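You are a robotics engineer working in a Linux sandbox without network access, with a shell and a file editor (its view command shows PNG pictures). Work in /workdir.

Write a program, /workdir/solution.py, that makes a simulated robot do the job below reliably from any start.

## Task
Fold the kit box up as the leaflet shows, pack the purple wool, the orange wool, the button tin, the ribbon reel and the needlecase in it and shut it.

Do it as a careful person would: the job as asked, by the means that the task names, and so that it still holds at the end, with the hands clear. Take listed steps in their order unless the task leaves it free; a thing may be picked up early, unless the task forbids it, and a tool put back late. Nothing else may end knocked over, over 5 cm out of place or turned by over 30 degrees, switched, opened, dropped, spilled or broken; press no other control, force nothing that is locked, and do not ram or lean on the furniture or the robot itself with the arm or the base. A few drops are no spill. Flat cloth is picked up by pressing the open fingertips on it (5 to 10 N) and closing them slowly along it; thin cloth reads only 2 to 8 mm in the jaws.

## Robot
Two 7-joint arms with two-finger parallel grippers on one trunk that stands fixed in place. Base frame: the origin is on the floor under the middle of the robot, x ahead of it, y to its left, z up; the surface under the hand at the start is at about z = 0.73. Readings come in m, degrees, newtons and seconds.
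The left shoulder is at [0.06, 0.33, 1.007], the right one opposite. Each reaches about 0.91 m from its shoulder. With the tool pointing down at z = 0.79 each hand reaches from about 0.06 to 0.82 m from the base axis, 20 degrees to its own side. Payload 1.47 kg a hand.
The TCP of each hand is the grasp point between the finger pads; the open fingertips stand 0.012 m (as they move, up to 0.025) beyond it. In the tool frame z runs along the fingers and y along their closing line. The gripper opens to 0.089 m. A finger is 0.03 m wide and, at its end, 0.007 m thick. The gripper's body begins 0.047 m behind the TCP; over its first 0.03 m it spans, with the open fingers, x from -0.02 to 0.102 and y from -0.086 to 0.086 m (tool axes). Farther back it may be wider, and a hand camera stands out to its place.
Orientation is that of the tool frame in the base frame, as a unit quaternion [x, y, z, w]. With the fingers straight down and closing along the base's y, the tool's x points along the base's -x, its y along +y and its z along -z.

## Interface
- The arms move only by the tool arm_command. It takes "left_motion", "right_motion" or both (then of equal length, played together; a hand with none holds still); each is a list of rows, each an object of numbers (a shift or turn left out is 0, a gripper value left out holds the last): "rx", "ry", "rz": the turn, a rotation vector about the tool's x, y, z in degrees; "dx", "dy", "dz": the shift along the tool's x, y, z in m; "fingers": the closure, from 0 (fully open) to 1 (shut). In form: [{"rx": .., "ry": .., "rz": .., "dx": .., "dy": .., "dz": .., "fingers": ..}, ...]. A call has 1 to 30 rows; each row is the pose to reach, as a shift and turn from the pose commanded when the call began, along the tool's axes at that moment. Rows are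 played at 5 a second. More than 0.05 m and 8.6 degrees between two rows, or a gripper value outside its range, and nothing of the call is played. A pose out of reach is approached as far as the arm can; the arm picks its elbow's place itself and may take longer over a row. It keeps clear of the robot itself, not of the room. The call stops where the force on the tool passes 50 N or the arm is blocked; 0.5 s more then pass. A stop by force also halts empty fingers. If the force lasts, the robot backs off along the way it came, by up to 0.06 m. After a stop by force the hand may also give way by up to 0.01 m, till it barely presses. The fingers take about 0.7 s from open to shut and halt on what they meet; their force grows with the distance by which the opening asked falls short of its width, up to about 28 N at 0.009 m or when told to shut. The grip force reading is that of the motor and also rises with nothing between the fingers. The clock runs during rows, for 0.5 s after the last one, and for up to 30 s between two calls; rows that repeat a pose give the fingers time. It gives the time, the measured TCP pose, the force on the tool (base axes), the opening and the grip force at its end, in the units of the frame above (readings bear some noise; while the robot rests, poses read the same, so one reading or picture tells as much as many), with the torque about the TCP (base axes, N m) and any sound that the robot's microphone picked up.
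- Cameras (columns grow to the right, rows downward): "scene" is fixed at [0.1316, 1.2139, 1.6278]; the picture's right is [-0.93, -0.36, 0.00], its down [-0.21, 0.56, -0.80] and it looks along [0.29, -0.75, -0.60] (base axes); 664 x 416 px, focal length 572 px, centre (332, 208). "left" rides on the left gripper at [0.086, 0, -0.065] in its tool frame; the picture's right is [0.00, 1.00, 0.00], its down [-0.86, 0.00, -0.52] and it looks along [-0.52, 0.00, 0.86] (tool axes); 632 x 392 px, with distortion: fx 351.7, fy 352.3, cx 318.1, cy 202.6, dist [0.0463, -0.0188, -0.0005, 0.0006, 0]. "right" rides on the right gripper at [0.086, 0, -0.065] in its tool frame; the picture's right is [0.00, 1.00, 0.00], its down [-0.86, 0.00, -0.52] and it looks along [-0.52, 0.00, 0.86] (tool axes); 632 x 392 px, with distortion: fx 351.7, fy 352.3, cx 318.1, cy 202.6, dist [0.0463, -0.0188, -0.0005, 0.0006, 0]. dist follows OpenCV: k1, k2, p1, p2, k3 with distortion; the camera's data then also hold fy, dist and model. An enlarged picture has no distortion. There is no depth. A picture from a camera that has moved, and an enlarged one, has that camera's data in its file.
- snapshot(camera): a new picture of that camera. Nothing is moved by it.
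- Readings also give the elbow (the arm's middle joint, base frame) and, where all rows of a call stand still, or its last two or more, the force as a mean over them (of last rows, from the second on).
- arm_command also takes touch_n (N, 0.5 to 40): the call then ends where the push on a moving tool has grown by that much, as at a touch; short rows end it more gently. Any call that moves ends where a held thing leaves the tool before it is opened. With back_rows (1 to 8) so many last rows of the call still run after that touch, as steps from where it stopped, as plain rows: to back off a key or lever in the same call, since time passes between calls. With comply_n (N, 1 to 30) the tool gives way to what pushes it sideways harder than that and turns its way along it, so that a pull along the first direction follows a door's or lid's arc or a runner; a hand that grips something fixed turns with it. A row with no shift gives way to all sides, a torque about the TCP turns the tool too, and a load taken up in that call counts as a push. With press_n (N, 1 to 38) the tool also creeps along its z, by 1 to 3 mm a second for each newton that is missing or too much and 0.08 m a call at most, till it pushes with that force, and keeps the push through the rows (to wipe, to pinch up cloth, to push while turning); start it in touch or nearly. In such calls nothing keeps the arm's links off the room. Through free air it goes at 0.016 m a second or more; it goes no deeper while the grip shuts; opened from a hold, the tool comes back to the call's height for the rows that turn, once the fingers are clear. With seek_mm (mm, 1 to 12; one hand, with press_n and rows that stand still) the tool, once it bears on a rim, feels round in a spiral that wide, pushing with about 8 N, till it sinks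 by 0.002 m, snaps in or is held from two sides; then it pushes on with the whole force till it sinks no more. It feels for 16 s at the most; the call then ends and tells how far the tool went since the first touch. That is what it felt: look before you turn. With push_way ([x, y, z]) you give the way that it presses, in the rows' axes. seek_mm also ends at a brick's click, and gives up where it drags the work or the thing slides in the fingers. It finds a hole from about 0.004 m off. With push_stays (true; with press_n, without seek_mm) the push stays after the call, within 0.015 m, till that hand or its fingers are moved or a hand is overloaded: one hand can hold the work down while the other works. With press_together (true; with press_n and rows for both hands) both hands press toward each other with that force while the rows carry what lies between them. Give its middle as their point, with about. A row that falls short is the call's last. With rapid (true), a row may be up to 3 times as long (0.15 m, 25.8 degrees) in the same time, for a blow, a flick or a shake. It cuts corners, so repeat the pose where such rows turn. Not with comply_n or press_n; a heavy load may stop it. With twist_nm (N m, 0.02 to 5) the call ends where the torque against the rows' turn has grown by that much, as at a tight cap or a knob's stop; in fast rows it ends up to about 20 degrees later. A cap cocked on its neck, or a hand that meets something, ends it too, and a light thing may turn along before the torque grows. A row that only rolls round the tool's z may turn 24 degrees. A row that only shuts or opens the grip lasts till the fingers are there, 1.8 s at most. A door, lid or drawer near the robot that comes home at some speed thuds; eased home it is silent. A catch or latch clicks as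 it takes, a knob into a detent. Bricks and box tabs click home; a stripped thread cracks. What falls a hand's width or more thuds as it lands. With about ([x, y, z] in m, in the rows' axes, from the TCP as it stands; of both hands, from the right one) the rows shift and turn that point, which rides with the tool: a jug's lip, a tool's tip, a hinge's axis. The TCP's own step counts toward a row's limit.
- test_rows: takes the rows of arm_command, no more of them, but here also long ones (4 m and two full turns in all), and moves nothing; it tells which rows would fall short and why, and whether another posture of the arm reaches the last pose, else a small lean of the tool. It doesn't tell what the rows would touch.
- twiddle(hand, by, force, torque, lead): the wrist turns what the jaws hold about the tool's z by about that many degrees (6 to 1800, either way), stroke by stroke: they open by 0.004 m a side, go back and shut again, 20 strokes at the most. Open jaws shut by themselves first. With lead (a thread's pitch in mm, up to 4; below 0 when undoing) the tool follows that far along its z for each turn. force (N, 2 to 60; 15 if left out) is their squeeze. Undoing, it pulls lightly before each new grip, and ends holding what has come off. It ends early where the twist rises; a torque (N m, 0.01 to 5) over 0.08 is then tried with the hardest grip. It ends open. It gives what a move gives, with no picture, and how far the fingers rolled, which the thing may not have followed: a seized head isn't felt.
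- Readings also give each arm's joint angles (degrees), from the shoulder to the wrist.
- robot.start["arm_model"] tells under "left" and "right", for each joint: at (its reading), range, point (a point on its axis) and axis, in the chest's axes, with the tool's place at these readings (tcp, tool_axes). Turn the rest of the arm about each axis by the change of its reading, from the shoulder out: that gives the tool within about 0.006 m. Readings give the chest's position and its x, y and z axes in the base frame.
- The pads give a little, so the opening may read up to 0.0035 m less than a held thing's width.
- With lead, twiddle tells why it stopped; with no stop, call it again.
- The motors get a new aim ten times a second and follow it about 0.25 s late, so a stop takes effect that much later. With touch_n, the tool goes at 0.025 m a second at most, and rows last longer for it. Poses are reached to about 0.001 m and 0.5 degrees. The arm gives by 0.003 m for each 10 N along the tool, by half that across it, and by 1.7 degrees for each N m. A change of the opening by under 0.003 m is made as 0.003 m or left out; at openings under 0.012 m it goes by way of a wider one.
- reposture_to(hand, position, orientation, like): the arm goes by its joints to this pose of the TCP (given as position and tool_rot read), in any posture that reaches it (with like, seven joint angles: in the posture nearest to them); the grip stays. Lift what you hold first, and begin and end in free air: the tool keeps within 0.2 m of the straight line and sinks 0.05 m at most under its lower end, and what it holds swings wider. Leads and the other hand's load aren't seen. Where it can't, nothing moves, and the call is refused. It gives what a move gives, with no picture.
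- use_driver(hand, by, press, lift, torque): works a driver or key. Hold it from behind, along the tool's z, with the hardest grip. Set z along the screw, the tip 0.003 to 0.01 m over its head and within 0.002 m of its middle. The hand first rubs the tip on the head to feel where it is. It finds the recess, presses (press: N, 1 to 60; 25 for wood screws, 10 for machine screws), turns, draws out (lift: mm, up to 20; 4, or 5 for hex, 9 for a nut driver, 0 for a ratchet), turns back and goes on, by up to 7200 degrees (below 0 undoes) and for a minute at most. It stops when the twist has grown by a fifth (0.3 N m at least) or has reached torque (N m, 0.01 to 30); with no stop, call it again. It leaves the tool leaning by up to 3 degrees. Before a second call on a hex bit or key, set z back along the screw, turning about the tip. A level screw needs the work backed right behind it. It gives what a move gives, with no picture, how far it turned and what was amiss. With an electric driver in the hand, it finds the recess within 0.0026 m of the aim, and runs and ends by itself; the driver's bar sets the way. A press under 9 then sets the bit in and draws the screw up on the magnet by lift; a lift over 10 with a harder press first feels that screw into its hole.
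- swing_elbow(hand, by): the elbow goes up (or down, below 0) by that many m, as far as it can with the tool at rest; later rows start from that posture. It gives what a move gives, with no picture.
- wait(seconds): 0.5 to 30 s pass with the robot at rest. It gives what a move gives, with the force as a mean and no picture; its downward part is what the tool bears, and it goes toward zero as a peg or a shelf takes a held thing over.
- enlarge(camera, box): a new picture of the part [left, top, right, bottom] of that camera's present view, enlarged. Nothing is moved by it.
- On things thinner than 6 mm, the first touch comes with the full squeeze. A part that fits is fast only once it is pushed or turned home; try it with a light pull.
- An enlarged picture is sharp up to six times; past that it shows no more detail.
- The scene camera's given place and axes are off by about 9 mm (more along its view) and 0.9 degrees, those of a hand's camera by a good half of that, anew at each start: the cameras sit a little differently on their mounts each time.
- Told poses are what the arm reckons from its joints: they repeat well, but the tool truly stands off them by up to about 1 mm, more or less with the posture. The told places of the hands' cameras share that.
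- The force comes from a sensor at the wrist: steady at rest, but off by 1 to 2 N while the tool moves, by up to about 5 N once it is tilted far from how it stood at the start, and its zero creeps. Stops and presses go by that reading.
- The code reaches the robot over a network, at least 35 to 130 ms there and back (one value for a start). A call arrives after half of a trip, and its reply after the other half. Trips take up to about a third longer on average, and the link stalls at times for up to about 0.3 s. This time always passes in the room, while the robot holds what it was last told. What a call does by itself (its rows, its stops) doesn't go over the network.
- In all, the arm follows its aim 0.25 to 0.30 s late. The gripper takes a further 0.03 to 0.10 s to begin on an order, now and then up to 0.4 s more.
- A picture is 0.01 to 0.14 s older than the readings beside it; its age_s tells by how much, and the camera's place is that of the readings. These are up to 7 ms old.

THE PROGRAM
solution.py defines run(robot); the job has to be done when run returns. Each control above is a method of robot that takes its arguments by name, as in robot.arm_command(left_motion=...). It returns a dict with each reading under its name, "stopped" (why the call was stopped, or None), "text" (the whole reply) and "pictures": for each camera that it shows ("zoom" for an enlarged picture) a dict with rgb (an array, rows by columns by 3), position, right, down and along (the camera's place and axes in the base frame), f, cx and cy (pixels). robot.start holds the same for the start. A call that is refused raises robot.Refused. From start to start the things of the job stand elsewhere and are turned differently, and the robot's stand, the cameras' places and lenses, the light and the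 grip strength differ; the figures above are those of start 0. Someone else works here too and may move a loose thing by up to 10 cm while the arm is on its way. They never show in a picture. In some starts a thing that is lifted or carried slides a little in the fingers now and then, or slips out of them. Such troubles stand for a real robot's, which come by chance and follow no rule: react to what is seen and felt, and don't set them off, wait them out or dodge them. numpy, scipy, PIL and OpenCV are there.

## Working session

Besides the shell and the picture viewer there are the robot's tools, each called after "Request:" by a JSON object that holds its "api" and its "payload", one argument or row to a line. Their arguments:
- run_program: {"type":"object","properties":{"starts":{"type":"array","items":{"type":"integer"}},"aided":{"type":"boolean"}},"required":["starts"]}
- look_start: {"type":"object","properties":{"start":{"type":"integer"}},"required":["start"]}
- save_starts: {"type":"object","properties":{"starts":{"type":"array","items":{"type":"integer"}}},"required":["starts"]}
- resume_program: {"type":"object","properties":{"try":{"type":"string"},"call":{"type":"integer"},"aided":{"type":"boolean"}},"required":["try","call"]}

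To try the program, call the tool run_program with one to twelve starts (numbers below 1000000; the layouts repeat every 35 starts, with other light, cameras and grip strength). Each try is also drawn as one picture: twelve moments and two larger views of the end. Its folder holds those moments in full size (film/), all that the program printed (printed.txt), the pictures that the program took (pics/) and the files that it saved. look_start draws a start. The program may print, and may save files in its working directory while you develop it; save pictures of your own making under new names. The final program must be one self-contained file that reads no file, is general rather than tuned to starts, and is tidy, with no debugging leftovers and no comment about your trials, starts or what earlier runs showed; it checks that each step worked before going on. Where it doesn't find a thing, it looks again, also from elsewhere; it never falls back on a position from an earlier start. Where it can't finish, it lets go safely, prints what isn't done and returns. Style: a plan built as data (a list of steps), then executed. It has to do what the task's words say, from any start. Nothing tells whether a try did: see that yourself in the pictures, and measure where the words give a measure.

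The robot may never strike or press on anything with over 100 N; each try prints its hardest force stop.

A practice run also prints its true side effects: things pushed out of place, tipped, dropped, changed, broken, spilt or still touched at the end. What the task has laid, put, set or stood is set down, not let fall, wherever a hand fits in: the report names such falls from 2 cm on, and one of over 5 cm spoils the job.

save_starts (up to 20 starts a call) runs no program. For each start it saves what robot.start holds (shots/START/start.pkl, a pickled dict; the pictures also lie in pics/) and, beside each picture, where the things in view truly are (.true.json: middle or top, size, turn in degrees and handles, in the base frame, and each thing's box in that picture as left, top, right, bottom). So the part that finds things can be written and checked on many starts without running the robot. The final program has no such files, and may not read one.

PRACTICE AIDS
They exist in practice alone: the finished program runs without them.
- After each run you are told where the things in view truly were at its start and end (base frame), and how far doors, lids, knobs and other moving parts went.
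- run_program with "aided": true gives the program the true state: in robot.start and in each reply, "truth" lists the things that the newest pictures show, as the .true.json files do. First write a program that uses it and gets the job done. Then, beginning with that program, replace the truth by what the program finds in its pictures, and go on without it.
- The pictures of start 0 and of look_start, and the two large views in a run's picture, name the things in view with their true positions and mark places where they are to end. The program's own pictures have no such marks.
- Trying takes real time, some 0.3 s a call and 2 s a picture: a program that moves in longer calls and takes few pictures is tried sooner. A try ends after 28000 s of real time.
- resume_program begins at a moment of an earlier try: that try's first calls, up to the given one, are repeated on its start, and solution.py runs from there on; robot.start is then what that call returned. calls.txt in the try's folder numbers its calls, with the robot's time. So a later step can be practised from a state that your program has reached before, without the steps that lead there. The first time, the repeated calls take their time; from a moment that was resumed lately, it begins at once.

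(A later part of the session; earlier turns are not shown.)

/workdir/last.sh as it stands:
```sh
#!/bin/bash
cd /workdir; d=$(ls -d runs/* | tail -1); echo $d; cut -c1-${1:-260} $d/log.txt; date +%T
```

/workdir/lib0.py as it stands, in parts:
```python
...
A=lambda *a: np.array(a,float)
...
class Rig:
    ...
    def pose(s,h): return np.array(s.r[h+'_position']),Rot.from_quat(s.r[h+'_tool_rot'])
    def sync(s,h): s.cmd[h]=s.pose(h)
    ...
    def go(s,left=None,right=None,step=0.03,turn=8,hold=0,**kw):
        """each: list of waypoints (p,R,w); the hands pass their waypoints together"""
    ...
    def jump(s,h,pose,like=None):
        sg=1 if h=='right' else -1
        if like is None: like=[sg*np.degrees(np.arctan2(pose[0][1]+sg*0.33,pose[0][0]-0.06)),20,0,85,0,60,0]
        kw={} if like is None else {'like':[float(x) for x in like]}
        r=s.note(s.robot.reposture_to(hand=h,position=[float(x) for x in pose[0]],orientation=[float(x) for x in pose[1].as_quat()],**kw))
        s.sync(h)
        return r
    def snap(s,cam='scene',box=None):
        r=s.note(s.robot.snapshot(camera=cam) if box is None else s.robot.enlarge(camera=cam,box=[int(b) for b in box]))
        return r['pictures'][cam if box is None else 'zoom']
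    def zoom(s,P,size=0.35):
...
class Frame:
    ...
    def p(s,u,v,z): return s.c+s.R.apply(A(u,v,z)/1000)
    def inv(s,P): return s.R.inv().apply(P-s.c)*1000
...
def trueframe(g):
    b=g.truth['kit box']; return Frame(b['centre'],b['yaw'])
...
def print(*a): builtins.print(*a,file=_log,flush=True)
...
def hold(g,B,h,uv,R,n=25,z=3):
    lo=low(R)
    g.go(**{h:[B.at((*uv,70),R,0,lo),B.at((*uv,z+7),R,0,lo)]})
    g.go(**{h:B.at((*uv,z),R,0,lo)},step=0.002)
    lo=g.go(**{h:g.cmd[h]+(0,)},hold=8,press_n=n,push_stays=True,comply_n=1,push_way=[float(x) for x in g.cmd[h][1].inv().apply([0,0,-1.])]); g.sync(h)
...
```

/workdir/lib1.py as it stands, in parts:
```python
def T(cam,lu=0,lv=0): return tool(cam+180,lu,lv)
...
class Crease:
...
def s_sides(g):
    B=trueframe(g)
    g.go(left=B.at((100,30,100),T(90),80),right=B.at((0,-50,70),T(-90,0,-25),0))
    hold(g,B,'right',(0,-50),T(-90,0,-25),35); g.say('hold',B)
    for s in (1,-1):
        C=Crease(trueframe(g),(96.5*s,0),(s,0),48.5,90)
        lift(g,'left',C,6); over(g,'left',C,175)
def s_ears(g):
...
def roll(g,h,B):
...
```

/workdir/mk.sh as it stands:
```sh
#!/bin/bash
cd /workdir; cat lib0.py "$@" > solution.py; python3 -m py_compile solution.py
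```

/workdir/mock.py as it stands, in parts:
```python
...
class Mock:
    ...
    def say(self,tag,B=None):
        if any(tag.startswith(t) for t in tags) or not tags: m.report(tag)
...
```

View /workdir/pics/all0.png

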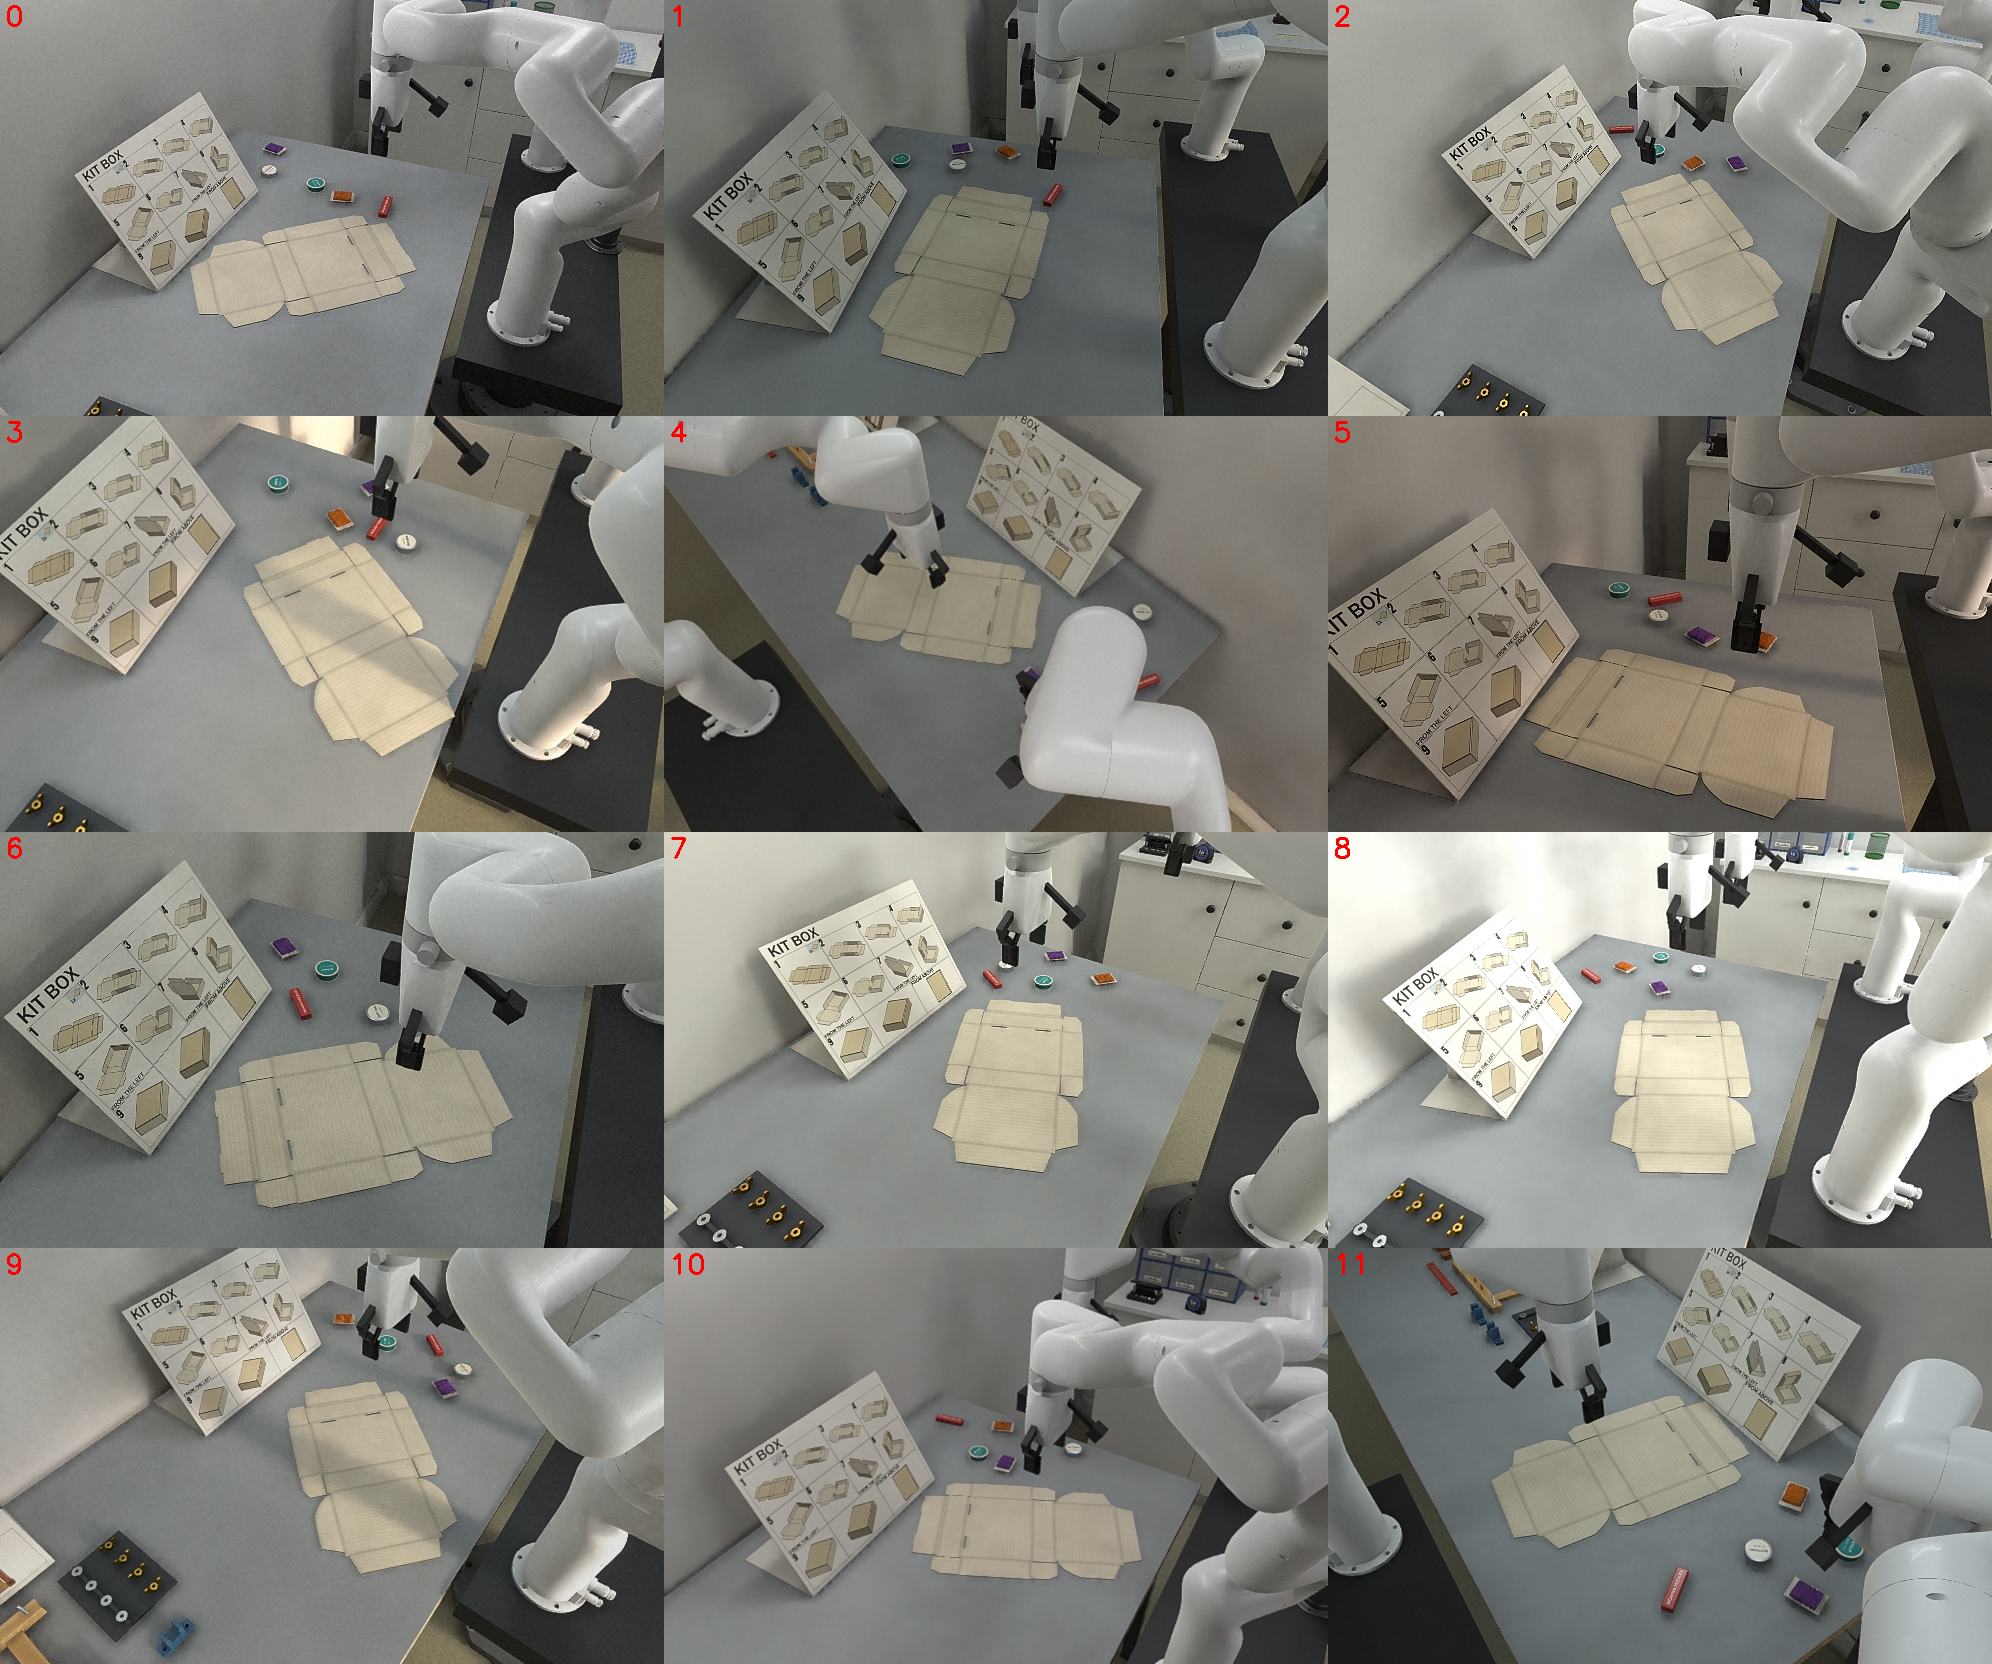

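```bash
cd /workdir && cat > lib2.py <<'EOF'
def way(g,h,B,d):
    return [float(x) for x in g.cmd[h][1].inv().apply(B.R.apply(A(*d)/np.linalg.norm(d)))]
def lift(g,h,C,force=8,amax=70,a1=24):
    B=C.B; L=C.L
    g.go(**{h:[C.at(L+7,70,80,3),C.at(L+7,7,80,3)]})
    goal=C.at(L+7,-5,80,3)
    g.go(**{h:goal},touch_n=2,step=0.003)
    z=-5+(g.pose(h)[0][2]-goal[0][2])*1000; print('table',round(z,1)); z-=1.0
    r=L-4
    g.go(**{h:C.at(r,z,80,3)},step=0.004); g.say('edge',B)
    arc=lambda a: C.at(r*np.cos(np.radians(a)),z+r*np.sin(np.radians(a)),80,3)
    g.go(**{h:[arc(0)]*3+[arc(a) for a in np.linspace(0,a1,int(r*np.radians(a1)/2.5)+1)[1:]]},press_n=force,push_way=way(g,h,B,(*-C.n,0))); g.say('lift1',B)
    print('off',np.round(B.R.inv().apply(g.pose(h)[0]-g.cmd[h][0])*1000,1))
    g.go(**{h:[arc(a) for a in np.linspace(a1,amax,10)[1:]]},hold=1); g.say('lifted',B)
    print('off',np.round(B.R.inv().apply(g.pose(h)[0]-g.cmd[h][0])*1000,1))
    t=np.radians(amax)
    g.go(**{h:[C.at(r*np.cos(t)+12,z+r*np.sin(t)+3,80,3),C.at(L+12,z+r*np.sin(t),80,3)]},step=0.01,hold=1)
    print('off',np.round(B.R.inv().apply(g.pose(h)[0]-g.cmd[h][0])*1000,1)); g.sync(h)
def over(g,h,C,amax=150,force=18,dwell=25):
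    B=C.B; L=C.L; rho=0.75*L
    def arc(a):
        t=np.radians(a); return C.at(rho*np.cos(t)+1.5*np.sin(t),1.5+rho*np.sin(t)-1.5*np.cos(t))
    g.go(**{h:[C.at(L+3,4)]}); g.say('under',B)
    g.go(**{h:[C.at(0.9*L,4),C.at(0.6*L,0.5*L),arc(90)]+[arc(x) for x in np.linspace(90,amax,7)[1:]]},step=0.007); g.say('arc',B)
    g.go(**{h:arc(amax)},hold=dwell,press_n=force,push_way=way(g,h,B,(*(-0.3*C.n),-1))); g.say('pressed',B)
    print('off',np.round(B.R.inv().apply(g.pose(h)[0]-g.cmd[h][0])*1000,1))
    g.go(**{h:[arc(x) for x in np.linspace(amax,80,6)[1:]]+[C.at(20,45),C.at(20,85)]},hold=1); g.say('released',B)
    print('off',np.round(B.R.inv().apply(g.pose(h)[0]-g.cmd[h][0])*1000,1)); g.sync(h)
def ear(g,h,B,s,e,dwell=15):
    def at(u,dv,z=14,lu=0):
        R=T(0,s*lu,30*e); sg=np.sign(R.apply([0,1,0])[1]*-e)
        return B.at((s*u,e*(73.3+dv),z),R,0,(0,sg*7,0))
    g.go(**{h:[at(165,26,85,8),at(165,26,14,8)]}); g.say('ear start',B)
    g.go(**{h:[at(135,38,14,8),at(100,42,14,8),at(77,34,14,8)]},step=0.014); g.say('ear a',B)
    g.go(**{h:[at(58,15,14,2),at(53,-3,14,-3),at(53,-28,14,-8),at(62,-37,14,-8)]},step=0.012,hold=1+dwell); g.say('ear c',B)
    g.go(**{h:[at(50,-25,14,-8),at(50,-3,14,-3),at(50,22),at(50,22,85)]},step=0.02); g.say('ear off',B)
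EOF
cat > e1.py <<'EOF'
def s_hold(g):
    B=trueframe(g)
    g.jump('left',B.at((100,30,100),T(90),80)); g.jump('right',B.at((0,-50,70),T(-90,0,-25),0))
    hold(g,B,'right',(0,-50),T(-90,0,-25),35); g.say('hold',B)
def s_sides(g):
    for s in (1,-1):
        C=Crease(trueframe(g),(96.5*s,0),(s,0),48.5,90)
        lift(g,'left',C,9); over(g,'left',C)
def s_front(g):
    B=trueframe(g); C=Crease(B,(0,-76.5),(0,-1),102,0)
    lift(g,'right',C,9,70,20); g.say('front rest',B)
    g.zoom(B.p(0,-50,30),0.35)
STAGES=[s_hold,s_sides,s_ears,s_front]; FROM=1
EOF
./mk.sh lib1.py lib2.py e1.py && python3 mock.py 0.422 0.096 16 released 'ear off' front
```

```text
released               t=  36 gap    7 | l reach 451 j7  38 low  52 | r reach 430 j7  38 low  31
released               t=  61 gap    7 | l reach 373 j7  14 low  56 | r reach 430 j4  61 low  31
ear off                t=  84 gap   46 | l reach 301 j4  26 low  31 | r reach 598 j4  60 low  31
ear off                t=  97 gap   71 | l reach 300 j4  32 low  31 | r reach 407 j4  19 low  36
front rest             t= 111 gap   48 | l reach 300 j4  32 low  31 | r reach 448 j4  51 low  52
```

Request:
{"api": "resume_program", "payload": {
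  "try": "031_start8",
  "call": 10,
  "aided": true
}}

```text
start 8: the program ran to its end; ended at 122 s after 43 calls; force stops 0; side effects: kit box is still touched; picture: runs/034_start8/film.png
truly, at the start (base frame, m): kit box middle [0.447, 0.132, 0.731], turned 24.0 degrees; purple wool middle [0.614, -0.101, 0.739], turned 137.0 degrees; kit box inside top [0.446, 0.134, 0.733], turned 24.0 degrees; orange wool middle [0.764, -0.165, 0.739], turned -13.0 degrees; button tin middle [0.55, -0.238, 0.739], turned 137.0 degrees; ribbon reel middle [0.687, -0.264, 0.738], turned 145.0 degrees; needlecase middle [0.83, -0.079, 0.738], turned 155.0 degrees; kit box front wall middle [0.488, 0.039, 0.731], turned to -0.0 degrees (shut 90.0, open 0.0); kit box wall top middle [0.499, 0.014, 0.731], turned to -0.0 degrees (shut 90.0, open 0.0); kit box left side middle [0.336, 0.083, 0.731], turned to 0.0 degrees (shut 90.0, open 0.0); kit box back wall middle [0.406, 0.225, 0.731], turned to -0.0 degrees (shut 90.0, open 0.0); kit box right side middle [0.558, 0.181, 0.731], turned to 0.0 degrees (shut 90.0, open 0.0); kit box inner wall middle [0.51, -0.011, 0.731], turned to -0.0 degrees (shut 90.0, open 0.0); kit box left front ear middle [0.377, -0.01, 0.731], turned to -0.0 degrees (shut 90.0, open 0.0); kit box right front ear middle [0.599, 0.087, 0.731], turned to -0.0 degrees (shut 90.0, open 0.0); kit box left back ear middle [0.296, 0.176, 0.731], turned to 0.0 degrees (shut 90.0, open 0.0)
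truly, at the end (base frame, m): kit box middle [0.423, 0.097, 0.731], turned 16.0 degrees; purple wool middle [0.614, -0.101, 0.739], turned 137.0 degrees; kit box inside top [0.422, 0.098, 0.733], turned 16.0 degrees; orange wool middle [0.764, -0.165, 0.739], turned -13.0 degrees; button tin middle [0.55, -0.238, 0.739], turned 137.0 degrees; ribbon reel middle [0.687, -0.264, 0.738], turned 145.0 degrees; needlecase middle [0.83, -0.079, 0.738], turned 155.0 degrees; kit box back wall middle [0.394, 0.194, 0.731], turned to 0.2 degrees (shut 90.0, open 0.0); kit box inner wall middle [0.467, -0.053, 0.743], turned to -1.2 degrees (shut 90.0, open 0.0); kit box wall top middle [0.459, -0.027, 0.74], turned to -1.6 degrees (shut 90.0, open 0.0); kit box left side middle [0.326, 0.068, 0.756], turned to 78.7 degrees (shut 90.0, open 0.0); kit box front wall middle [0.451, 0.0, 0.735], turned to 9.2 degrees (shut 90.0, open 0.0); kit box left back ear middle [0.294, 0.164, 0.755], turned to -6.6 degrees (shut 90.0, open 0.0); kit box left front ear middle [0.374, 0.003, 0.761], turned to 84.6 degrees (shut 90.0, open 0.0); kit box right side middle [0.539, 0.131, 0.732], turned to 2.0 degrees (shut 90.0, open 0.0); kit box right back ear middle [0.511, 0.227, 0.732], turned to 0.2 degrees (shut 90.0, open 0.0)
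truly, parts that move: kit box front wall turns from 90 (shut) to 0 (open) degrees: -0 at the start, -0 to 9.9 on the way, 9.2 at the end; kit box wall top turns from 90 (shut) to 0 (open) degrees: -0 at the start, -1.6 to 9.8 on the way, -1.6 at the end; kit box left side turns from 90 (shut) to 0 (open) degrees: 0 at the start, 0 to 144.2 on the way, 78.7 at the end; kit box back wall turns from 90 (shut) to 0 (open) degrees: -0 at the start, -0 to 0.2 on the way, 0.2 at the end; kit box right side turns from 90 (shut) to 0 (open) degrees: 0 at the start, 0 to 2 on the way, 2 at the end; kit box inner wall turns from 90 (shut) to 0 (open) degrees: -0 at the start, -1.2 to 8.9 on the way, -1.2 at the end; kit box left front ear turns from 90 (shut) to 0 (open) degrees: -0 at the start, -21.8 to 149.9 on the way, 84.6 at the end; kit box right front ear turns from 90 (shut) to 0 (open) degrees: -0 at the start, -0 to 0.1 on the way, 0.1 at the end
```

```bash
cd /workdir && ./last.sh 200
```

```text
runs/034_start8
== s_sides
table 0.2
[27] edge: L 7.9,-1.9,-0.5 R -2.1,0.7,34.9 BW=0 FW=0 IW=0 LFE=0 LS=0 RBE=0 RFE=0 RS=2 WT=0 [0.422, 0.096, 0.731] 16.0 tilt 0
[29] lift1: L - R -2.1,0.9,34.8  
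off [ 0.1  0.1 -0.2]
[32] lifted: L - R -2.3,0.8,34.9  
off [-0.1 -0.3  0.1]
off [-0.2 -0.1 -0.2]
[35] under: L - R -2.2,0.8,34.8  
[39] arc: L 5.6,-0.8,3.4 R -4.7,0.8,35.7  
[44] pressed: L 11.1,0.6,11.4 R -6.2,0.3,35.5  
off [  0.7   0.6 -19.2]
STOP stopped in row 4 (left hand): the held thing left 
[48] released: L - R -2.2,0.7,34.8  
off [-0.2 -0.3  0.3]
table 0.1
[53] edge: L -5.3,0.9,3.6 R -2.2,0.7,34.8 LBE=0 
[55] lift1: L -8.3,0.5,-1.8 R -1.7,0.8,34.4 LS=18 
off [-3.3  0.7 -2.5]
[58] lifted: L -8.3,2.0,8.7 R -1.3,1.0,34.0 LS=65 [0.423, 0.096, 0.731] 16.0 tilt 0
off [-2.2  0.7  2.2]
off [0.3 0.5 0.2]
[61] under: L - R -1.6,1.1,34.3 LS=30 
[65] arc: L -11.5,4.5,12.0 R 2.2,2.2,33.1 LBE=-5 LFE=-5 LS=138 
[71] pressed: L -11.9,4.3,14.4 R 2.8,1.5,34.4 LBE=-22 LFE=-22 LS=144 
off [-1.1 -0.5  0.5]
[73] released: L - R -1.8,-0.0,36.0 LBE=-7 LFE=-7 LS=83 
off [ 1.2  0.8 -4.2]
== s_ears
[79] hold: L -2.2,1.2,26.4 R -0.4,0.5,34.6 RBE=0 
rise err [ -6.   -4.2 -21.6]
[85] ear start: L 0.9,-0.7,28.1 R -0.4,0.2,-0.1 L=-0 RFE=0 
[87] ear a: L -0.6,-0.7,28.5 R -0.4,0.2,0.1 IW=0 
[93] ear c: L -1.0,-0.7,29.1 R -  
[95] ear off: L -0.9,-0.8,28.9 R -  
[98] ear start: L 0.9,-0.9,28.3 R - LFE=-7 L=-0 
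[100] ear a: L -1.6,-0.5,31.4 R -0.9,-0.1,-0.2 IW=0 LFE=45 LS=82 
[106] ear c: L 0.5,-0.6,28.9 R - LFE=150 LS=79 
[108] ear off: L -1.7,-0.4,31.7 R -0.5,0.1,-0.2 LFE=85 
== s_front
table 0.3
[113] edge: L 1.0,-0.8,28.2 R -2.0,-4.8,2.9 RFE=0 
[117] lift1: L 0.8,-0.1,28.9 R -0.9,-7.4,1.3 FW=10 IW=9 WT=10 [0.423, 0.097, 0.731] 16.0 tilt 0
off [ 0.3 -1.9 -0. ]
[119] lifted: L 0.7,-0.3,28.8 R - FW=9 IW=-1 RBE=0 WT=-2 
off [-0.   4.   0.6]
off [0.1 3.7 0.2]
[122] front rest: L 0.8,-0.1,28.6 R -  
12:01:54
```

```bash
cd /workdir && python3 - <<'EOF'
s=open('lib2.py').read()
i=s.index('def lift'); j=s.index('def ear')
s=s[:i]+'''def lift(g,h,C,comp=6,amax=65,first=11):
    B=C.B; L=C.L
    g.go(**{h:[C.at(L+7,70,80,3),C.at(L+7,7,80,3)]})
    goal=C.at(L+7,-5,80,3)
    g.go(**{h:goal},touch_n=2,step=0.003)
    z=-5+(g.pose(h)[0][2]-goal[0][2])*1000; print('table',round(z,1)); z-=2.0
    r=L-comp
    g.go(**{h:[C.at(L+5,z,80,3),C.at(r,z,80,3)]},step=0.004,hold=1); g.say('edge',B)
    arc=lambda a: C.at(r*np.cos(a),z+r*np.sin(a),80,3)
    g.go(**{h:[arc(a) for a in np.linspace(0,(first+2)/r,7)[1:]]}); g.say('lift1',B)
    g.go(**{h:[C.at(L+4,first,80,3),C.at(L+5,z+1,80,3),C.at(L+2,z,80,3)]},step=0.004); g.say('down',B)
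    g.go(**{h:[C.at(r,z,80,3)]},step=0.004,hold=1); g.say('edge2',B)
    g.go(**{h:[arc(a) for a in np.radians(list(range(2,20,2))+list(range(20,amax+1,5)))]}); g.say('lifted',B)
def over(g,h,C,amax=160,force=26,dwell=25):
    B=C.B; L=C.L; rho=0.75*L
    def arc(a):
        t=np.radians(a); return C.at(rho*np.cos(t)+1.5*np.sin(t),1.5+rho*np.sin(t)-1.5*np.cos(t))
    g.go(**{h:[arc(x) for x in np.linspace(90,amax,7)]},step=0.007); g.say('arc',B)
    g.go(**{h:arc(amax)},hold=dwell,press_n=force,push_way=way(g,h,B,(*(-0.3*C.n),-1))); g.say('pressed',B)
    g.go(**{h:[arc(x) for x in np.linspace(amax,80,6)[1:]]+[C.at(20,45),C.at(20,85)]},hold=1); g.say('released',B)
    g.sync(h)
'''+s[j:]
open('lib2.py','w').write(s)
s=open('e1.py').read()
s=s.replace("lift(g,'left',C,9)","lift(g,'left',C,6)").replace("lift(g,'right',C,9,70,20); g.say('front rest',B)","lift(g,'right',C,4.5,65,16); g.snap('right')")
open('e1.py','w').write(s)
EOF
./mk.sh lib1.py lib2.py e1.py && python3 mock.py 0.422 0.096 16 released 'ear off' front
```

```text
released               t=  37 gap    7 | l reach 450 j7  38 low  51 | r reach 430 j7  38 low  31
released               t=  64 gap    7 | l reach 373 j7  14 low  55 | r reach 430 j4  61 low  31
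ear off                t=  86 gap   46 | l reach 301 j4  26 low  31 | r reach 598 j4  60 low  31
ear off                t= 100 gap   71 | l reach 300 j4  32 low  31 | r reach 407 j4  19 low  36
end                    t= 114 gap   53 | l reach 300 j4  32 low  31 | r reach 444 j4  51 low  51
```

Request:
{"api": "resume_program", "payload": {
  "try": "031_start8",
  "call": 10,
  "aided": true
}}

```text
start 8: the program ran to its end; ended at 125 s after 44 calls; force stops 0; side effects: kit box is still touched; kit box inner is still touched; picture: runs/035_start8/film.png
truly, at the start (base frame, m): kit box middle [0.447, 0.132, 0.731], turned 24.0 degrees; purple wool middle [0.614, -0.101, 0.739], turned 137.0 degrees; kit box inside top [0.446, 0.134, 0.733], turned 24.0 degrees; orange wool middle [0.764, -0.165, 0.739], turned -13.0 degrees; button tin middle [0.55, -0.238, 0.739], turned 137.0 degrees; ribbon reel middle [0.687, -0.264, 0.738], turned 145.0 degrees; needlecase middle [0.83, -0.079, 0.738], turned 155.0 degrees; kit box front wall middle [0.488, 0.039, 0.731], turned to -0.0 degrees (shut 90.0, open 0.0); kit box wall top middle [0.499, 0.014, 0.731], turned to -0.0 degrees (shut 90.0, open 0.0); kit box left side middle [0.336, 0.083, 0.731], turned to 0.0 degrees (shut 90.0, open 0.0); kit box back wall middle [0.406, 0.225, 0.731], turned to -0.0 degrees (shut 90.0, open 0.0); kit box right side middle [0.558, 0.181, 0.731], turned to 0.0 degrees (shut 90.0, open 0.0); kit box inner wall middle [0.51, -0.011, 0.731], turned to -0.0 degrees (shut 90.0, open 0.0); kit box left front ear middle [0.377, -0.01, 0.731], turned to -0.0 degrees (shut 90.0, open 0.0); kit box right front ear middle [0.599, 0.087, 0.731], turned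 to -0.0 degrees (shut 90.0, open 0.0); kit box left back ear middle [0.296, 0.176, 0.731], turned to 0.0 degrees (shut 90.0, open 0.0)
truly, at the end (base frame, m): kit box middle [0.423, 0.097, 0.731], turned 16.0 degrees; purple wool middle [0.614, -0.101, 0.739], turned 137.0 degrees; kit box inside top [0.423, 0.098, 0.733], turned 16.0 degrees; orange wool middle [0.764, -0.165, 0.739], turned -13.0 degrees; ribbon reel middle [0.687, -0.264, 0.738], turned 145.0 degrees; needlecase middle [0.83, -0.079, 0.738], turned 155.0 degrees; kit box inner wall middle [0.456, -0.014, 0.8], turned to 10.8 degrees (shut 90.0, open 0.0); kit box back wall middle [0.395, 0.194, 0.731], turned to 0.2 degrees (shut 90.0, open 0.0); kit box wall top middle [0.453, -0.007, 0.773], turned to 12.0 degrees (shut 90.0, open 0.0); kit box front wall middle [0.449, 0.009, 0.751], turned to 52.3 degrees (shut 90.0, open 0.0); kit box right front ear middle [0.511, 0.043, 0.758], turned to 84.8 degrees (shut 90.0, open 0.0); kit box left front ear middle [0.378, 0.005, 0.758], turned to 85.5 degrees (shut 90.0, open 0.0); kit box right side middle [0.517, 0.124, 0.756], turned to 86.4 degrees (shut 90.0, open 0.0); kit box left side middle [0.329, 0.069, 0.756], turned to 86.2 degrees (shut 90.0, open 0.0); kit box left back ear middle [0.287, 0.157, 0.755], turned to -35.4 degrees (shut 90.0, open 0.0); kit box right back ear middle [0.507, 0.22, 0.755], turned to -39.1 degrees (shut 90.0, open 0.0)
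truly, parts that move: kit box front wall turns from 90 (shut) to 0 (open) degrees: -0 at the start, -0 to 52.3 on the way, 52.3 at the end; kit box wall top turns from 90 (shut) to 0 (open) degrees: -0 at the start, -0 to 12 on the way, 12 at the end; kit box left side turns from 90 (shut) to 0 (open) degrees: 0 at the start, 0 to 159.5 on the way, 86.2 at the end; kit box back wall turns from 90 (shut) to 0 (open) degrees: -0 at the start, -0 to 0.2 on the way, 0.2 at the end; kit box right side turns from 90 (shut) to 0 (open) degrees: 0 at the start, 0 to 160.4 on the way, 86.4 at the end; kit box inner wall turns from 90 (shut) to 0 (open) degrees: -0 at the start, -0 to 10.8 on the way, 10.8 at the end; kit box left front ear turns from 90 (shut) to 0 (open) degrees: -0 at the start, -73.4 to 151.2 on the way, 85.5 at the end; kit box right front ear turns from 90 (shut) to 0 (open) degrees: -0 at the start, -76.6 to 150.1 on the way, 84.8 at the end
```

```bash
cd /workdir && ./last.sh 200; python3 mont.py -1 2 632 last2
```

```text
runs/035_start8
== s_sides
table 0.2
[27] edge: L 10.1,-1.8,-0.1 R -2.4,0.7,35.0 BW=0 FW=0 IW=0 LBE=0 LFE=0 LS=0 L=-0 RBE=0 RFE=0 RLW=0 RS=1 WT=0 [0.422, 0.096, 0.731] 16.0 tilt 0
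[29] lift1: L 10.4,-1.8,-1.3 R -2.8,0.6,35.7 RS=16 
[31] down: L 2.0,0.2,3.0 R -2.3,1.1,34.6 RS=0 
[32] edge2: L 9.1,-1.9,0.1 R -2.5,0.6,35.1 RS=1 
[36] lifted: L 7.6,0.0,5.2 R -2.6,0.8,34.9 RS=59 
[40] arc: L 10.3,-0.1,13.9 R -5.7,0.5,36.1 RBE=-6 RFE=-6 RS=138 
[46] pressed: L 15.8,0.3,19.2 R -5.8,0.4,35.8 RBE=-77 RFE=-77 RS=160 [0.422, 0.096, 0.731] 17.0 tilt 0
[48] released: L - R -2.9,0.6,35.0 RBE=-39 RFE=-39 RS=91 
table 0.1
[54] edge: L -9.9,1.0,5.1 R -2.6,0.8,34.6 LLW=0 
[55] lift1: L -10.9,-0.2,-1.1 R -2.1,1.1,34.5 LS=11 [0.422, 0.096, 0.731] 16.0 tilt 0
[57] down: L -1.8,0.2,5.3 R -2.3,0.9,34.8 LS=0 
[59] edge2: L -8.8,0.4,5.5 R -2.0,0.8,34.5  
[63] lifted: L -11.3,2.3,10.5 R -1.2,0.9,34.1 LS=58 [0.423, 0.096, 0.731] 16.0 tilt 0
[67] arc: L -16.1,5.4,20.3 R 3.5,1.6,34.5 LBE=-14 LFE=-14 LS=142 
[72] pressed: L -17.3,4.1,19.7 R 4.7,2.0,33.8 LBE=-73 LFE=-73 LS=160 
[75] released: L - R -1.3,0.2,35.8 LBE=-35 LFE=-35 LS=90 
== s_ears
[81] hold: L -2.4,1.1,26.5 R -0.7,0.3,35.1  
rise err [ -6.5  -3.6 -21.6]
[86] ear start: L -0.9,-0.8,29.7 R -  
[89] ear a: L -0.9,-0.7,30.1 R - RFE=44 RS=90 
[94] ear c: L -0.8,-0.7,29.7 R -0.9,-0.0,0.2 RFE=150 RS=87 
[97] ear off: L -0.5,-0.6,29.1 R - RFE=85 RS=86 
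[100] ear start: L -1.1,-0.9,29.7 R -0.4,0.2,0.2  
[102] ear a: L -0.7,-0.9,29.2 R -0.7,-0.3,-0.3 LFE=44 
[108] ear c: L -0.8,-0.8,29.6 R - LFE=151 LS=86 
[110] ear off: L -0.8,-0.7,30.1 R -0.6,0.2,-0.2 LFE=86 
== s_front
table 0.3
[115] edge: L -0.6,-0.7,29.5 R -1.3,-5.6,4.5  [0.423, 0.097, 0.731] 16.0 tilt 0
[117] lift1: L -0.7,-0.6,29.6 R 0.4,-5.1,0.3 FW=5 IW=3 WT=4 
[119] down: L -0.7,-0.7,29.5 R -0.7,-1.6,3.6 FW=0 IW=1 WT=1 
[120] edge2: L -0.5,-0.6,29.5 R -1.4,-5.4,4.7  
[125] lifted: L -0.5,-0.7,29.5 R -2.0,-4.2,4.9 FW=52 IW=11 WT=12 
12:06:53
/workdir/runs/035_start8 2
```

```bash
cd /workdir && cat >> lib2.py <<'EOF'
def precrease(g,h,B):
    C=Crease(B,(0,-76.5),(0,-1),102,0)
    def top(phi,rho=38):
        t=np.radians(phi); return (-2-rho*np.sin(t)+2*np.cos(t),52+rho*np.cos(t)+2*np.sin(t))
    g.go(**{h:[C.at(22,88,70,5),C.at(*top(0),50,8)]},step=0.008,hold=1); g.say('90',B)
    for seg in ((15,30,45),(60,75)):
        g.go(**{h:[C.at(*top(p),30,12) for p in seg]},hold=1); g.say(f'pre {seg[-1]}',B)
    g.snap(h)
    g.go(**{h:[C.at(*top(p),30,12) for p in (60,45,30,15)]+[C.at(20,92,30,12),C.at(60,105,30,20)]},step=0.012); g.say('pre off',B)
EOF
cat > e1.py <<'EOF'
def s_hold(g):
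    B=trueframe(g)
    g.jump('left',B.at((100,30,100),T(90),80)); g.jump('right',B.at((0,-50,70),T(-90,0,-25),0))
    hold(g,B,'right',(0,-50),T(-90,0,-25),35); g.say('hold',B)
def s_sides(g):
    for s in (1,-1):
        C=Crease(trueframe(g),(96.5*s,0),(s,0),48.5,90)
        lift(g,'left',C,6); over(g,'left',C)
def s_front(g):
    B=trueframe(g); C=Crease(B,(0,-76.5),(0,-1),102,0)
    lift(g,'right',C,4.5,65,16); g.snap('right')
def s_roll(g):
    B=trueframe(g)
    precrease(g,'right',B); roll(g,'right',B)
STAGES=[s_hold,s_sides,s_ears,s_front,s_roll]; FROM=4
EOF
./mk.sh lib1.py lib2.py e1.py && python3 mock.py 0.422 0.096 16 pre roll sq
```

```text
pressed                t=  35 gap    7 | l reach 450 j7  38 low  51 | r reach 430 j7  38 low  31
pressed                t=  61 gap    7 | l reach 415 j7  14 low  55 | r reach 430 j4  61 low  31
pre 45                 t= 117 gap   10 | l reach 333 j4  26 low  31 | r reach 598 j4  19 low  31
pre 75                 t= 118 gap   35 | l reach 300 j4  32 low  31 | r reach 447 j4  65 low 118
pre off                t= 121 gap   51 | l reach 300 j4  32 low  31 | r reach 445 j4  57 low 135
roll start             t= 123 gap  170 | l reach 300 j4  32 low  31 | r reach 415 j4  55 low  41
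roll 70                t= 126 gap   74 | l reach 300 j4  32 low  31 | r reach 420 j4  56 low  46
roll 90 49.5/49.5 0    t= 128 gap   67 | l reach 300 j4  32 low  31 | r reach 420 j4  58 low  54
roll 110 44.2/44.2 0   t= 129 gap   62 | l reach 300 j4  32 low  31 | r reach 422 j4  59 low  63
roll 130 36.4/36.4 0   t= 130 gap   61 | l reach 300 j4  32 low  31 | r reach 427 j4  59 low  69
roll 150 26.4/26.4 0   t= 132 gap   66 | l reach 300 j4  32 low  31 | r reach 435 j4  61 low  75
roll 165 17.7/17.7 0   t= 133 gap   67 | l reach 300 j4  32 low  31 | r reach 442 j4  64 low  80
squeeze 0.0 0          t= 135 gap   66 | l reach 300 j4  32 low  31 | r reach 446 j4  65 low  78
roll off               t= 137 gap   56 | l reach 300 j4  32 low  31 | r reach 458 j4  65 low  78
```

```bash
cd /workdir && sed -i 's/C.at(22,88,70,5),C.at(\*top(0),50,8)/C.at(22,88,50,8),C.at(*top(0),35,12)/' lib2.py && ./mk.sh lib1.py lib2.py e1.py && python3 mock.py 0.422 0.096 16 lifted 90 pre | tail -5
```

```text
90                     t= 116 gap   75 | l reach 300 j4  32 low  31 | r reach 438 j4  62 low 144
pre 45                 t= 117 gap   51 | l reach 300 j4  32 low  31 | r reach 445 j4  64 low 135
pre 75                 t= 118 gap   35 | l reach 300 j4  32 low  31 | r reach 447 j4  65 low 118
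pre off                t= 121 gap   51 | l reach 300 j4  32 low  31 | r reach 445 j4  57 low 135
end                    t= 137 gap   56 | l reach 300 j4  32 low  31 | r reach 458 j4  55 low  41
```

Request:
{"api": "resume_program", "payload": {
  "try": "035_start8",
  "call": 54,
  "aided": true
}}

```text
start 8: the program ran to its end; ended at 149 s after 19 calls; force stops 0; side effects: kit box is still touched; picture: runs/036_start8/film.png
truly, at the start (base frame, m): kit box middle [0.447, 0.132, 0.731], turned 24.0 degrees; purple wool middle [0.614, -0.101, 0.739], turned 137.0 degrees; kit box inside top [0.446, 0.134, 0.733], turned 24.0 degrees; orange wool middle [0.764, -0.165, 0.739], turned -13.0 degrees; button tin middle [0.55, -0.238, 0.739], turned 137.0 degrees; ribbon reel middle [0.687, -0.264, 0.738], turned 145.0 degrees; needlecase middle [0.83, -0.079, 0.738], turned 155.0 degrees; kit box front wall middle [0.488, 0.039, 0.731], turned to -0.0 degrees (shut 90.0, open 0.0); kit box wall top middle [0.499, 0.014, 0.731], turned to -0.0 degrees (shut 90.0, open 0.0); kit box left side middle [0.336, 0.083, 0.731], turned to 0.0 degrees (shut 90.0, open 0.0); kit box back wall middle [0.406, 0.225, 0.731], turned to -0.0 degrees (shut 90.0, open 0.0); kit box right side middle [0.558, 0.181, 0.731], turned to 0.0 degrees (shut 90.0, open 0.0); kit box inner wall middle [0.51, -0.011, 0.731], turned to -0.0 degrees (shut 90.0, open 0.0); kit box left front ear middle [0.377, -0.01, 0.731], turned to -0.0 degrees (shut 90.0, open 0.0); kit box right front ear middle [0.599, 0.087, 0.731], turned to -0.0 degrees (shut 90.0, open 0.0); kit box left back ear middle [0.296, 0.176, 0.731], turned to 0.0 degrees (shut 90.0, open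 0.0)
truly, at the end (base frame, m): kit box middle [0.423, 0.097, 0.731], turned 16.0 degrees; purple wool middle [0.614, -0.101, 0.739], turned 137.0 degrees; kit box inside top [0.423, 0.099, 0.733], turned 16.0 degrees; orange wool middle [0.764, -0.165, 0.739], turned -13.0 degrees; ribbon reel middle [0.687, -0.264, 0.738], turned 145.0 degrees; needlecase middle [0.83, -0.079, 0.738], turned 155.0 degrees; kit box back wall middle [0.395, 0.194, 0.731], turned to 0.2 degrees (shut 90.0, open 0.0); kit box inner wall middle [0.447, 0.014, 0.792], turned to 31.3 degrees (shut 90.0, open 0.0); kit box wall top middle [0.453, -0.004, 0.774], turned to 56.2 degrees (shut 90.0, open 0.0); kit box left side middle [0.331, 0.07, 0.756], turned to 90.3 degrees (shut 90.0, open 0.0); kit box right side middle [0.516, 0.124, 0.756], turned to 90.5 degrees (shut 90.0, open 0.0); kit box front wall middle [0.449, 0.009, 0.751], turned to 52.0 degrees (shut 90.0, open 0.0); kit box left back ear middle [0.289, 0.157, 0.756], turned to -35.4 degrees (shut 90.0, open 0.0); kit box right back ear middle [0.506, 0.22, 0.756], turned to -39.1 degrees (shut 90.0, open 0.0); kit box left front ear middle [0.38, 0.007, 0.756], turned to 87.6 degrees (shut 90.0, open 0.0); kit box right front ear middle [0.508, 0.044, 0.756], turned to 87.8 degrees (shut 90.0, open 0.0)
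truly, parts that move: kit box front wall turns from 90 (shut) to 0 (open) degrees: -0 at the start, -0 to 90.7 on the way, 52 at the end; kit box wall top turns from 90 (shut) to 0 (open) degrees: -0 at the start, -0 to 98.4 on the way, 56.2 at the end; kit box left side turns from 90 (shut) to 0 (open) degrees: 0 at the start, 0 to 159.5 on the way, 90.3 at the end; kit box back wall turns from 90 (shut) to 0 (open) degrees: -0 at the start, -0 to 0.2 on the way, 0.2 at the end; kit box right side turns from 90 (shut) to 0 (open) degrees: 0 at the start, 0 to 160.4 on the way, 90.5 at the end; kit box inner wall turns from 90 (shut) to 0 (open) degrees: -0 at the start, -0 to 58.3 on the way, 31.3 at the end; kit box left front ear turns from 90 (shut) to 0 (open) degrees: -0 at the start, -73.4 to 151.2 on the way, 87.6 at the end; kit box right front ear turns from 90 (shut) to 0 (open) degrees: -0 at the start, -76.6 to 150.1 on the way, 87.8 at the end
```

```bash
cd /workdir && tail -3 runs/035_start8/calls.txt; ./last.sh 200; python3 mont.py -1 3 500 last5
```

```text
52 124.7 s snapshot
53 124.7 s snapshot
54 124.8 s enlarge
runs/036_start8
== s_roll
[126] 90: L -0.8,-0.4,29.9 R 0.2,-1.6,-0.3 BW=0 FW=87 IW=6 LBE=-35 LFE=89 LS=86 L=-0 RBE=-39 RFE=89 RS=86 WT=7 [0.423, 0.097, 0.731] 16.0 tilt 0
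[128] pre 45: L -0.5,-0.5,29.7 R -0.9,-4.9,1.4 FW=91 IW=13 LFE=93 RFE=93 WT=34 
[129] pre 75: L -0.7,-0.5,29.7 R -0.6,-3.4,3.4 IW=12 LFE=95 RFE=95 WT=62 
[132] pre off: L -0.6,0.1,29.6 R -0.4,0.3,0.1 FW=48 IW=2 LFE=86 RFE=85 WT=29 
[133] roll start: L -0.2,0.8,29.7 R -  
[137] roll 70: L 0.2,0.5,29.5 R -0.9,-2.2,2.5 FW=91 IW=10 LFE=94 RFE=94 WT=60 
[138] roll 90 50.7/49.5 1.5: L 0.4,0.5,29.3 R -0.7,-3.9,3.7 IW=13 LFE=96 LS=87 RFE=96 RS=87 WT=73 
[140] roll 110 45.5/44.2 3.1: L 0.4,0.6,29.1 R -2.9,-5.8,8.3 IW=19 LS=88 RS=88 WT=82 
[141] roll 130 38.5/36.4 4.3: L 0.5,0.7,29.1 R -3.0,-6.2,9.3 IW=21 LFE=93 LS=90 RFE=93 RS=90 WT=98 
[142] roll 150 28.9/26.4 5.7: L 0.4,0.6,29.1 R -2.1,-5.4,10.8 IW=42 RFE=92 
[144] roll 165 21.5/17.7 7.9: L 0.6,0.7,29.1 R -2.0,-4.5,10.0 FW=90 IW=58 LFE=92 
[146] squeeze 21.5 25.8: L 0.7,0.6,28.8 R -4.3,-2.5,17.1 LFE=90 RFE=90 
[]
[148] roll off: L 0.2,0.8,29.4 R - FW=52 IW=31 LFE=88 RFE=88 WT=56 
12:12:06
/workdir/runs/036_start8 5
```

View /workdir/pics/m.png

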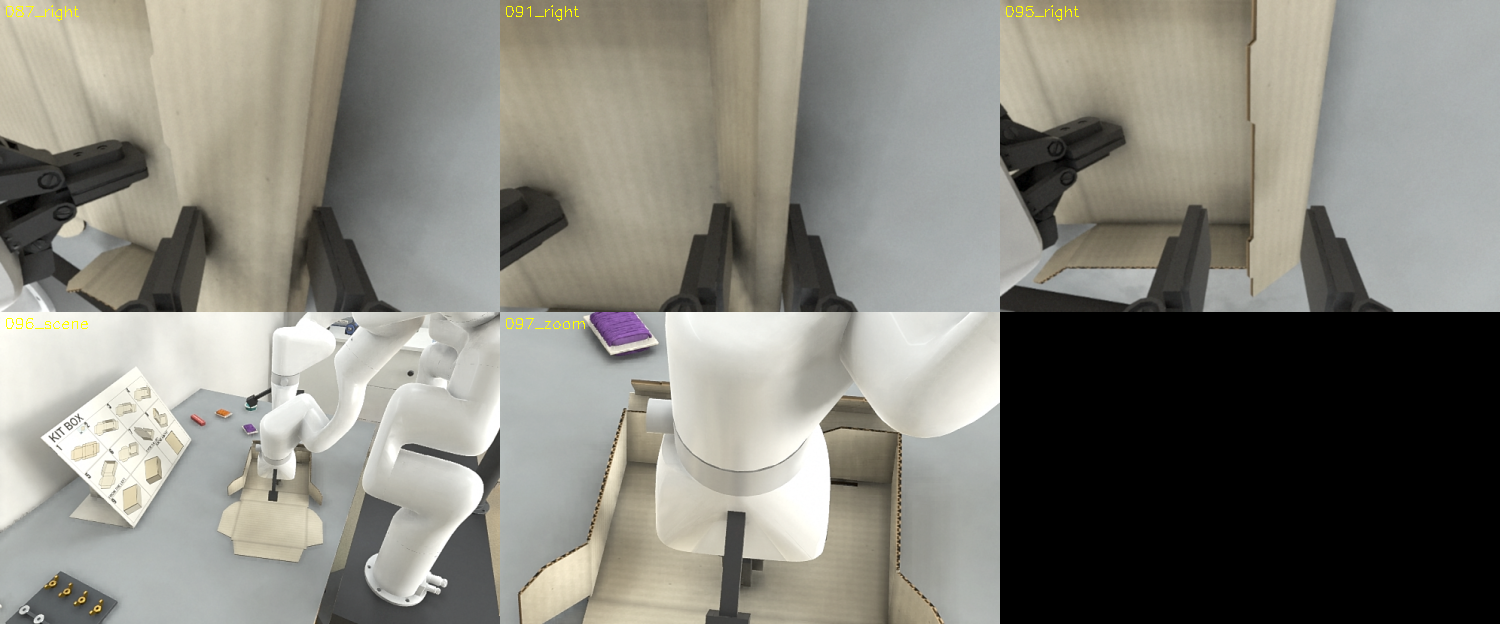

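```bash
cd /workdir && tail -12 runs/036_start8/calls.txt && cat > e2.py <<'EOF'
def s_t(g):
    B=trueframe(g); h='right'; g.w[h]=0
    g.snap('left'); g.snap('left',[100,100,420,300]); g.snap('right',[200,60,520,260]); g.say('now',B)
    p,R=g.cmd[h]
    for k in (3,6,9,12):
        r=g.go(right=(p+A(0,0,k/1000),R,0),hold=2,step=0.003); g.say(f'up {k} {g.r[h+"_opening"]*1000:.1f} {g.r[h+"_finger_force"]}',B); print([l for l in r['text'].split('\n') if 'sound' in l or 'click' in l])
    g.snap('left')
STAGES=[s_t]; FROM=0
EOF
./mk.sh lib1.py lib2.py e2.py
```

```text
62 138.1 s arm_command
63 139.5 s arm_command
64 139.5 s snapshot
65 140.9 s arm_command
66 142.3 s arm_command
67 143.5 s arm_command
68 143.5 s snapshot
69 145.5 s arm_command
70 148.3 s arm_command
71 148.4 s snapshot
72 148.4 s snapshot
73 148.5 s enlarge
```

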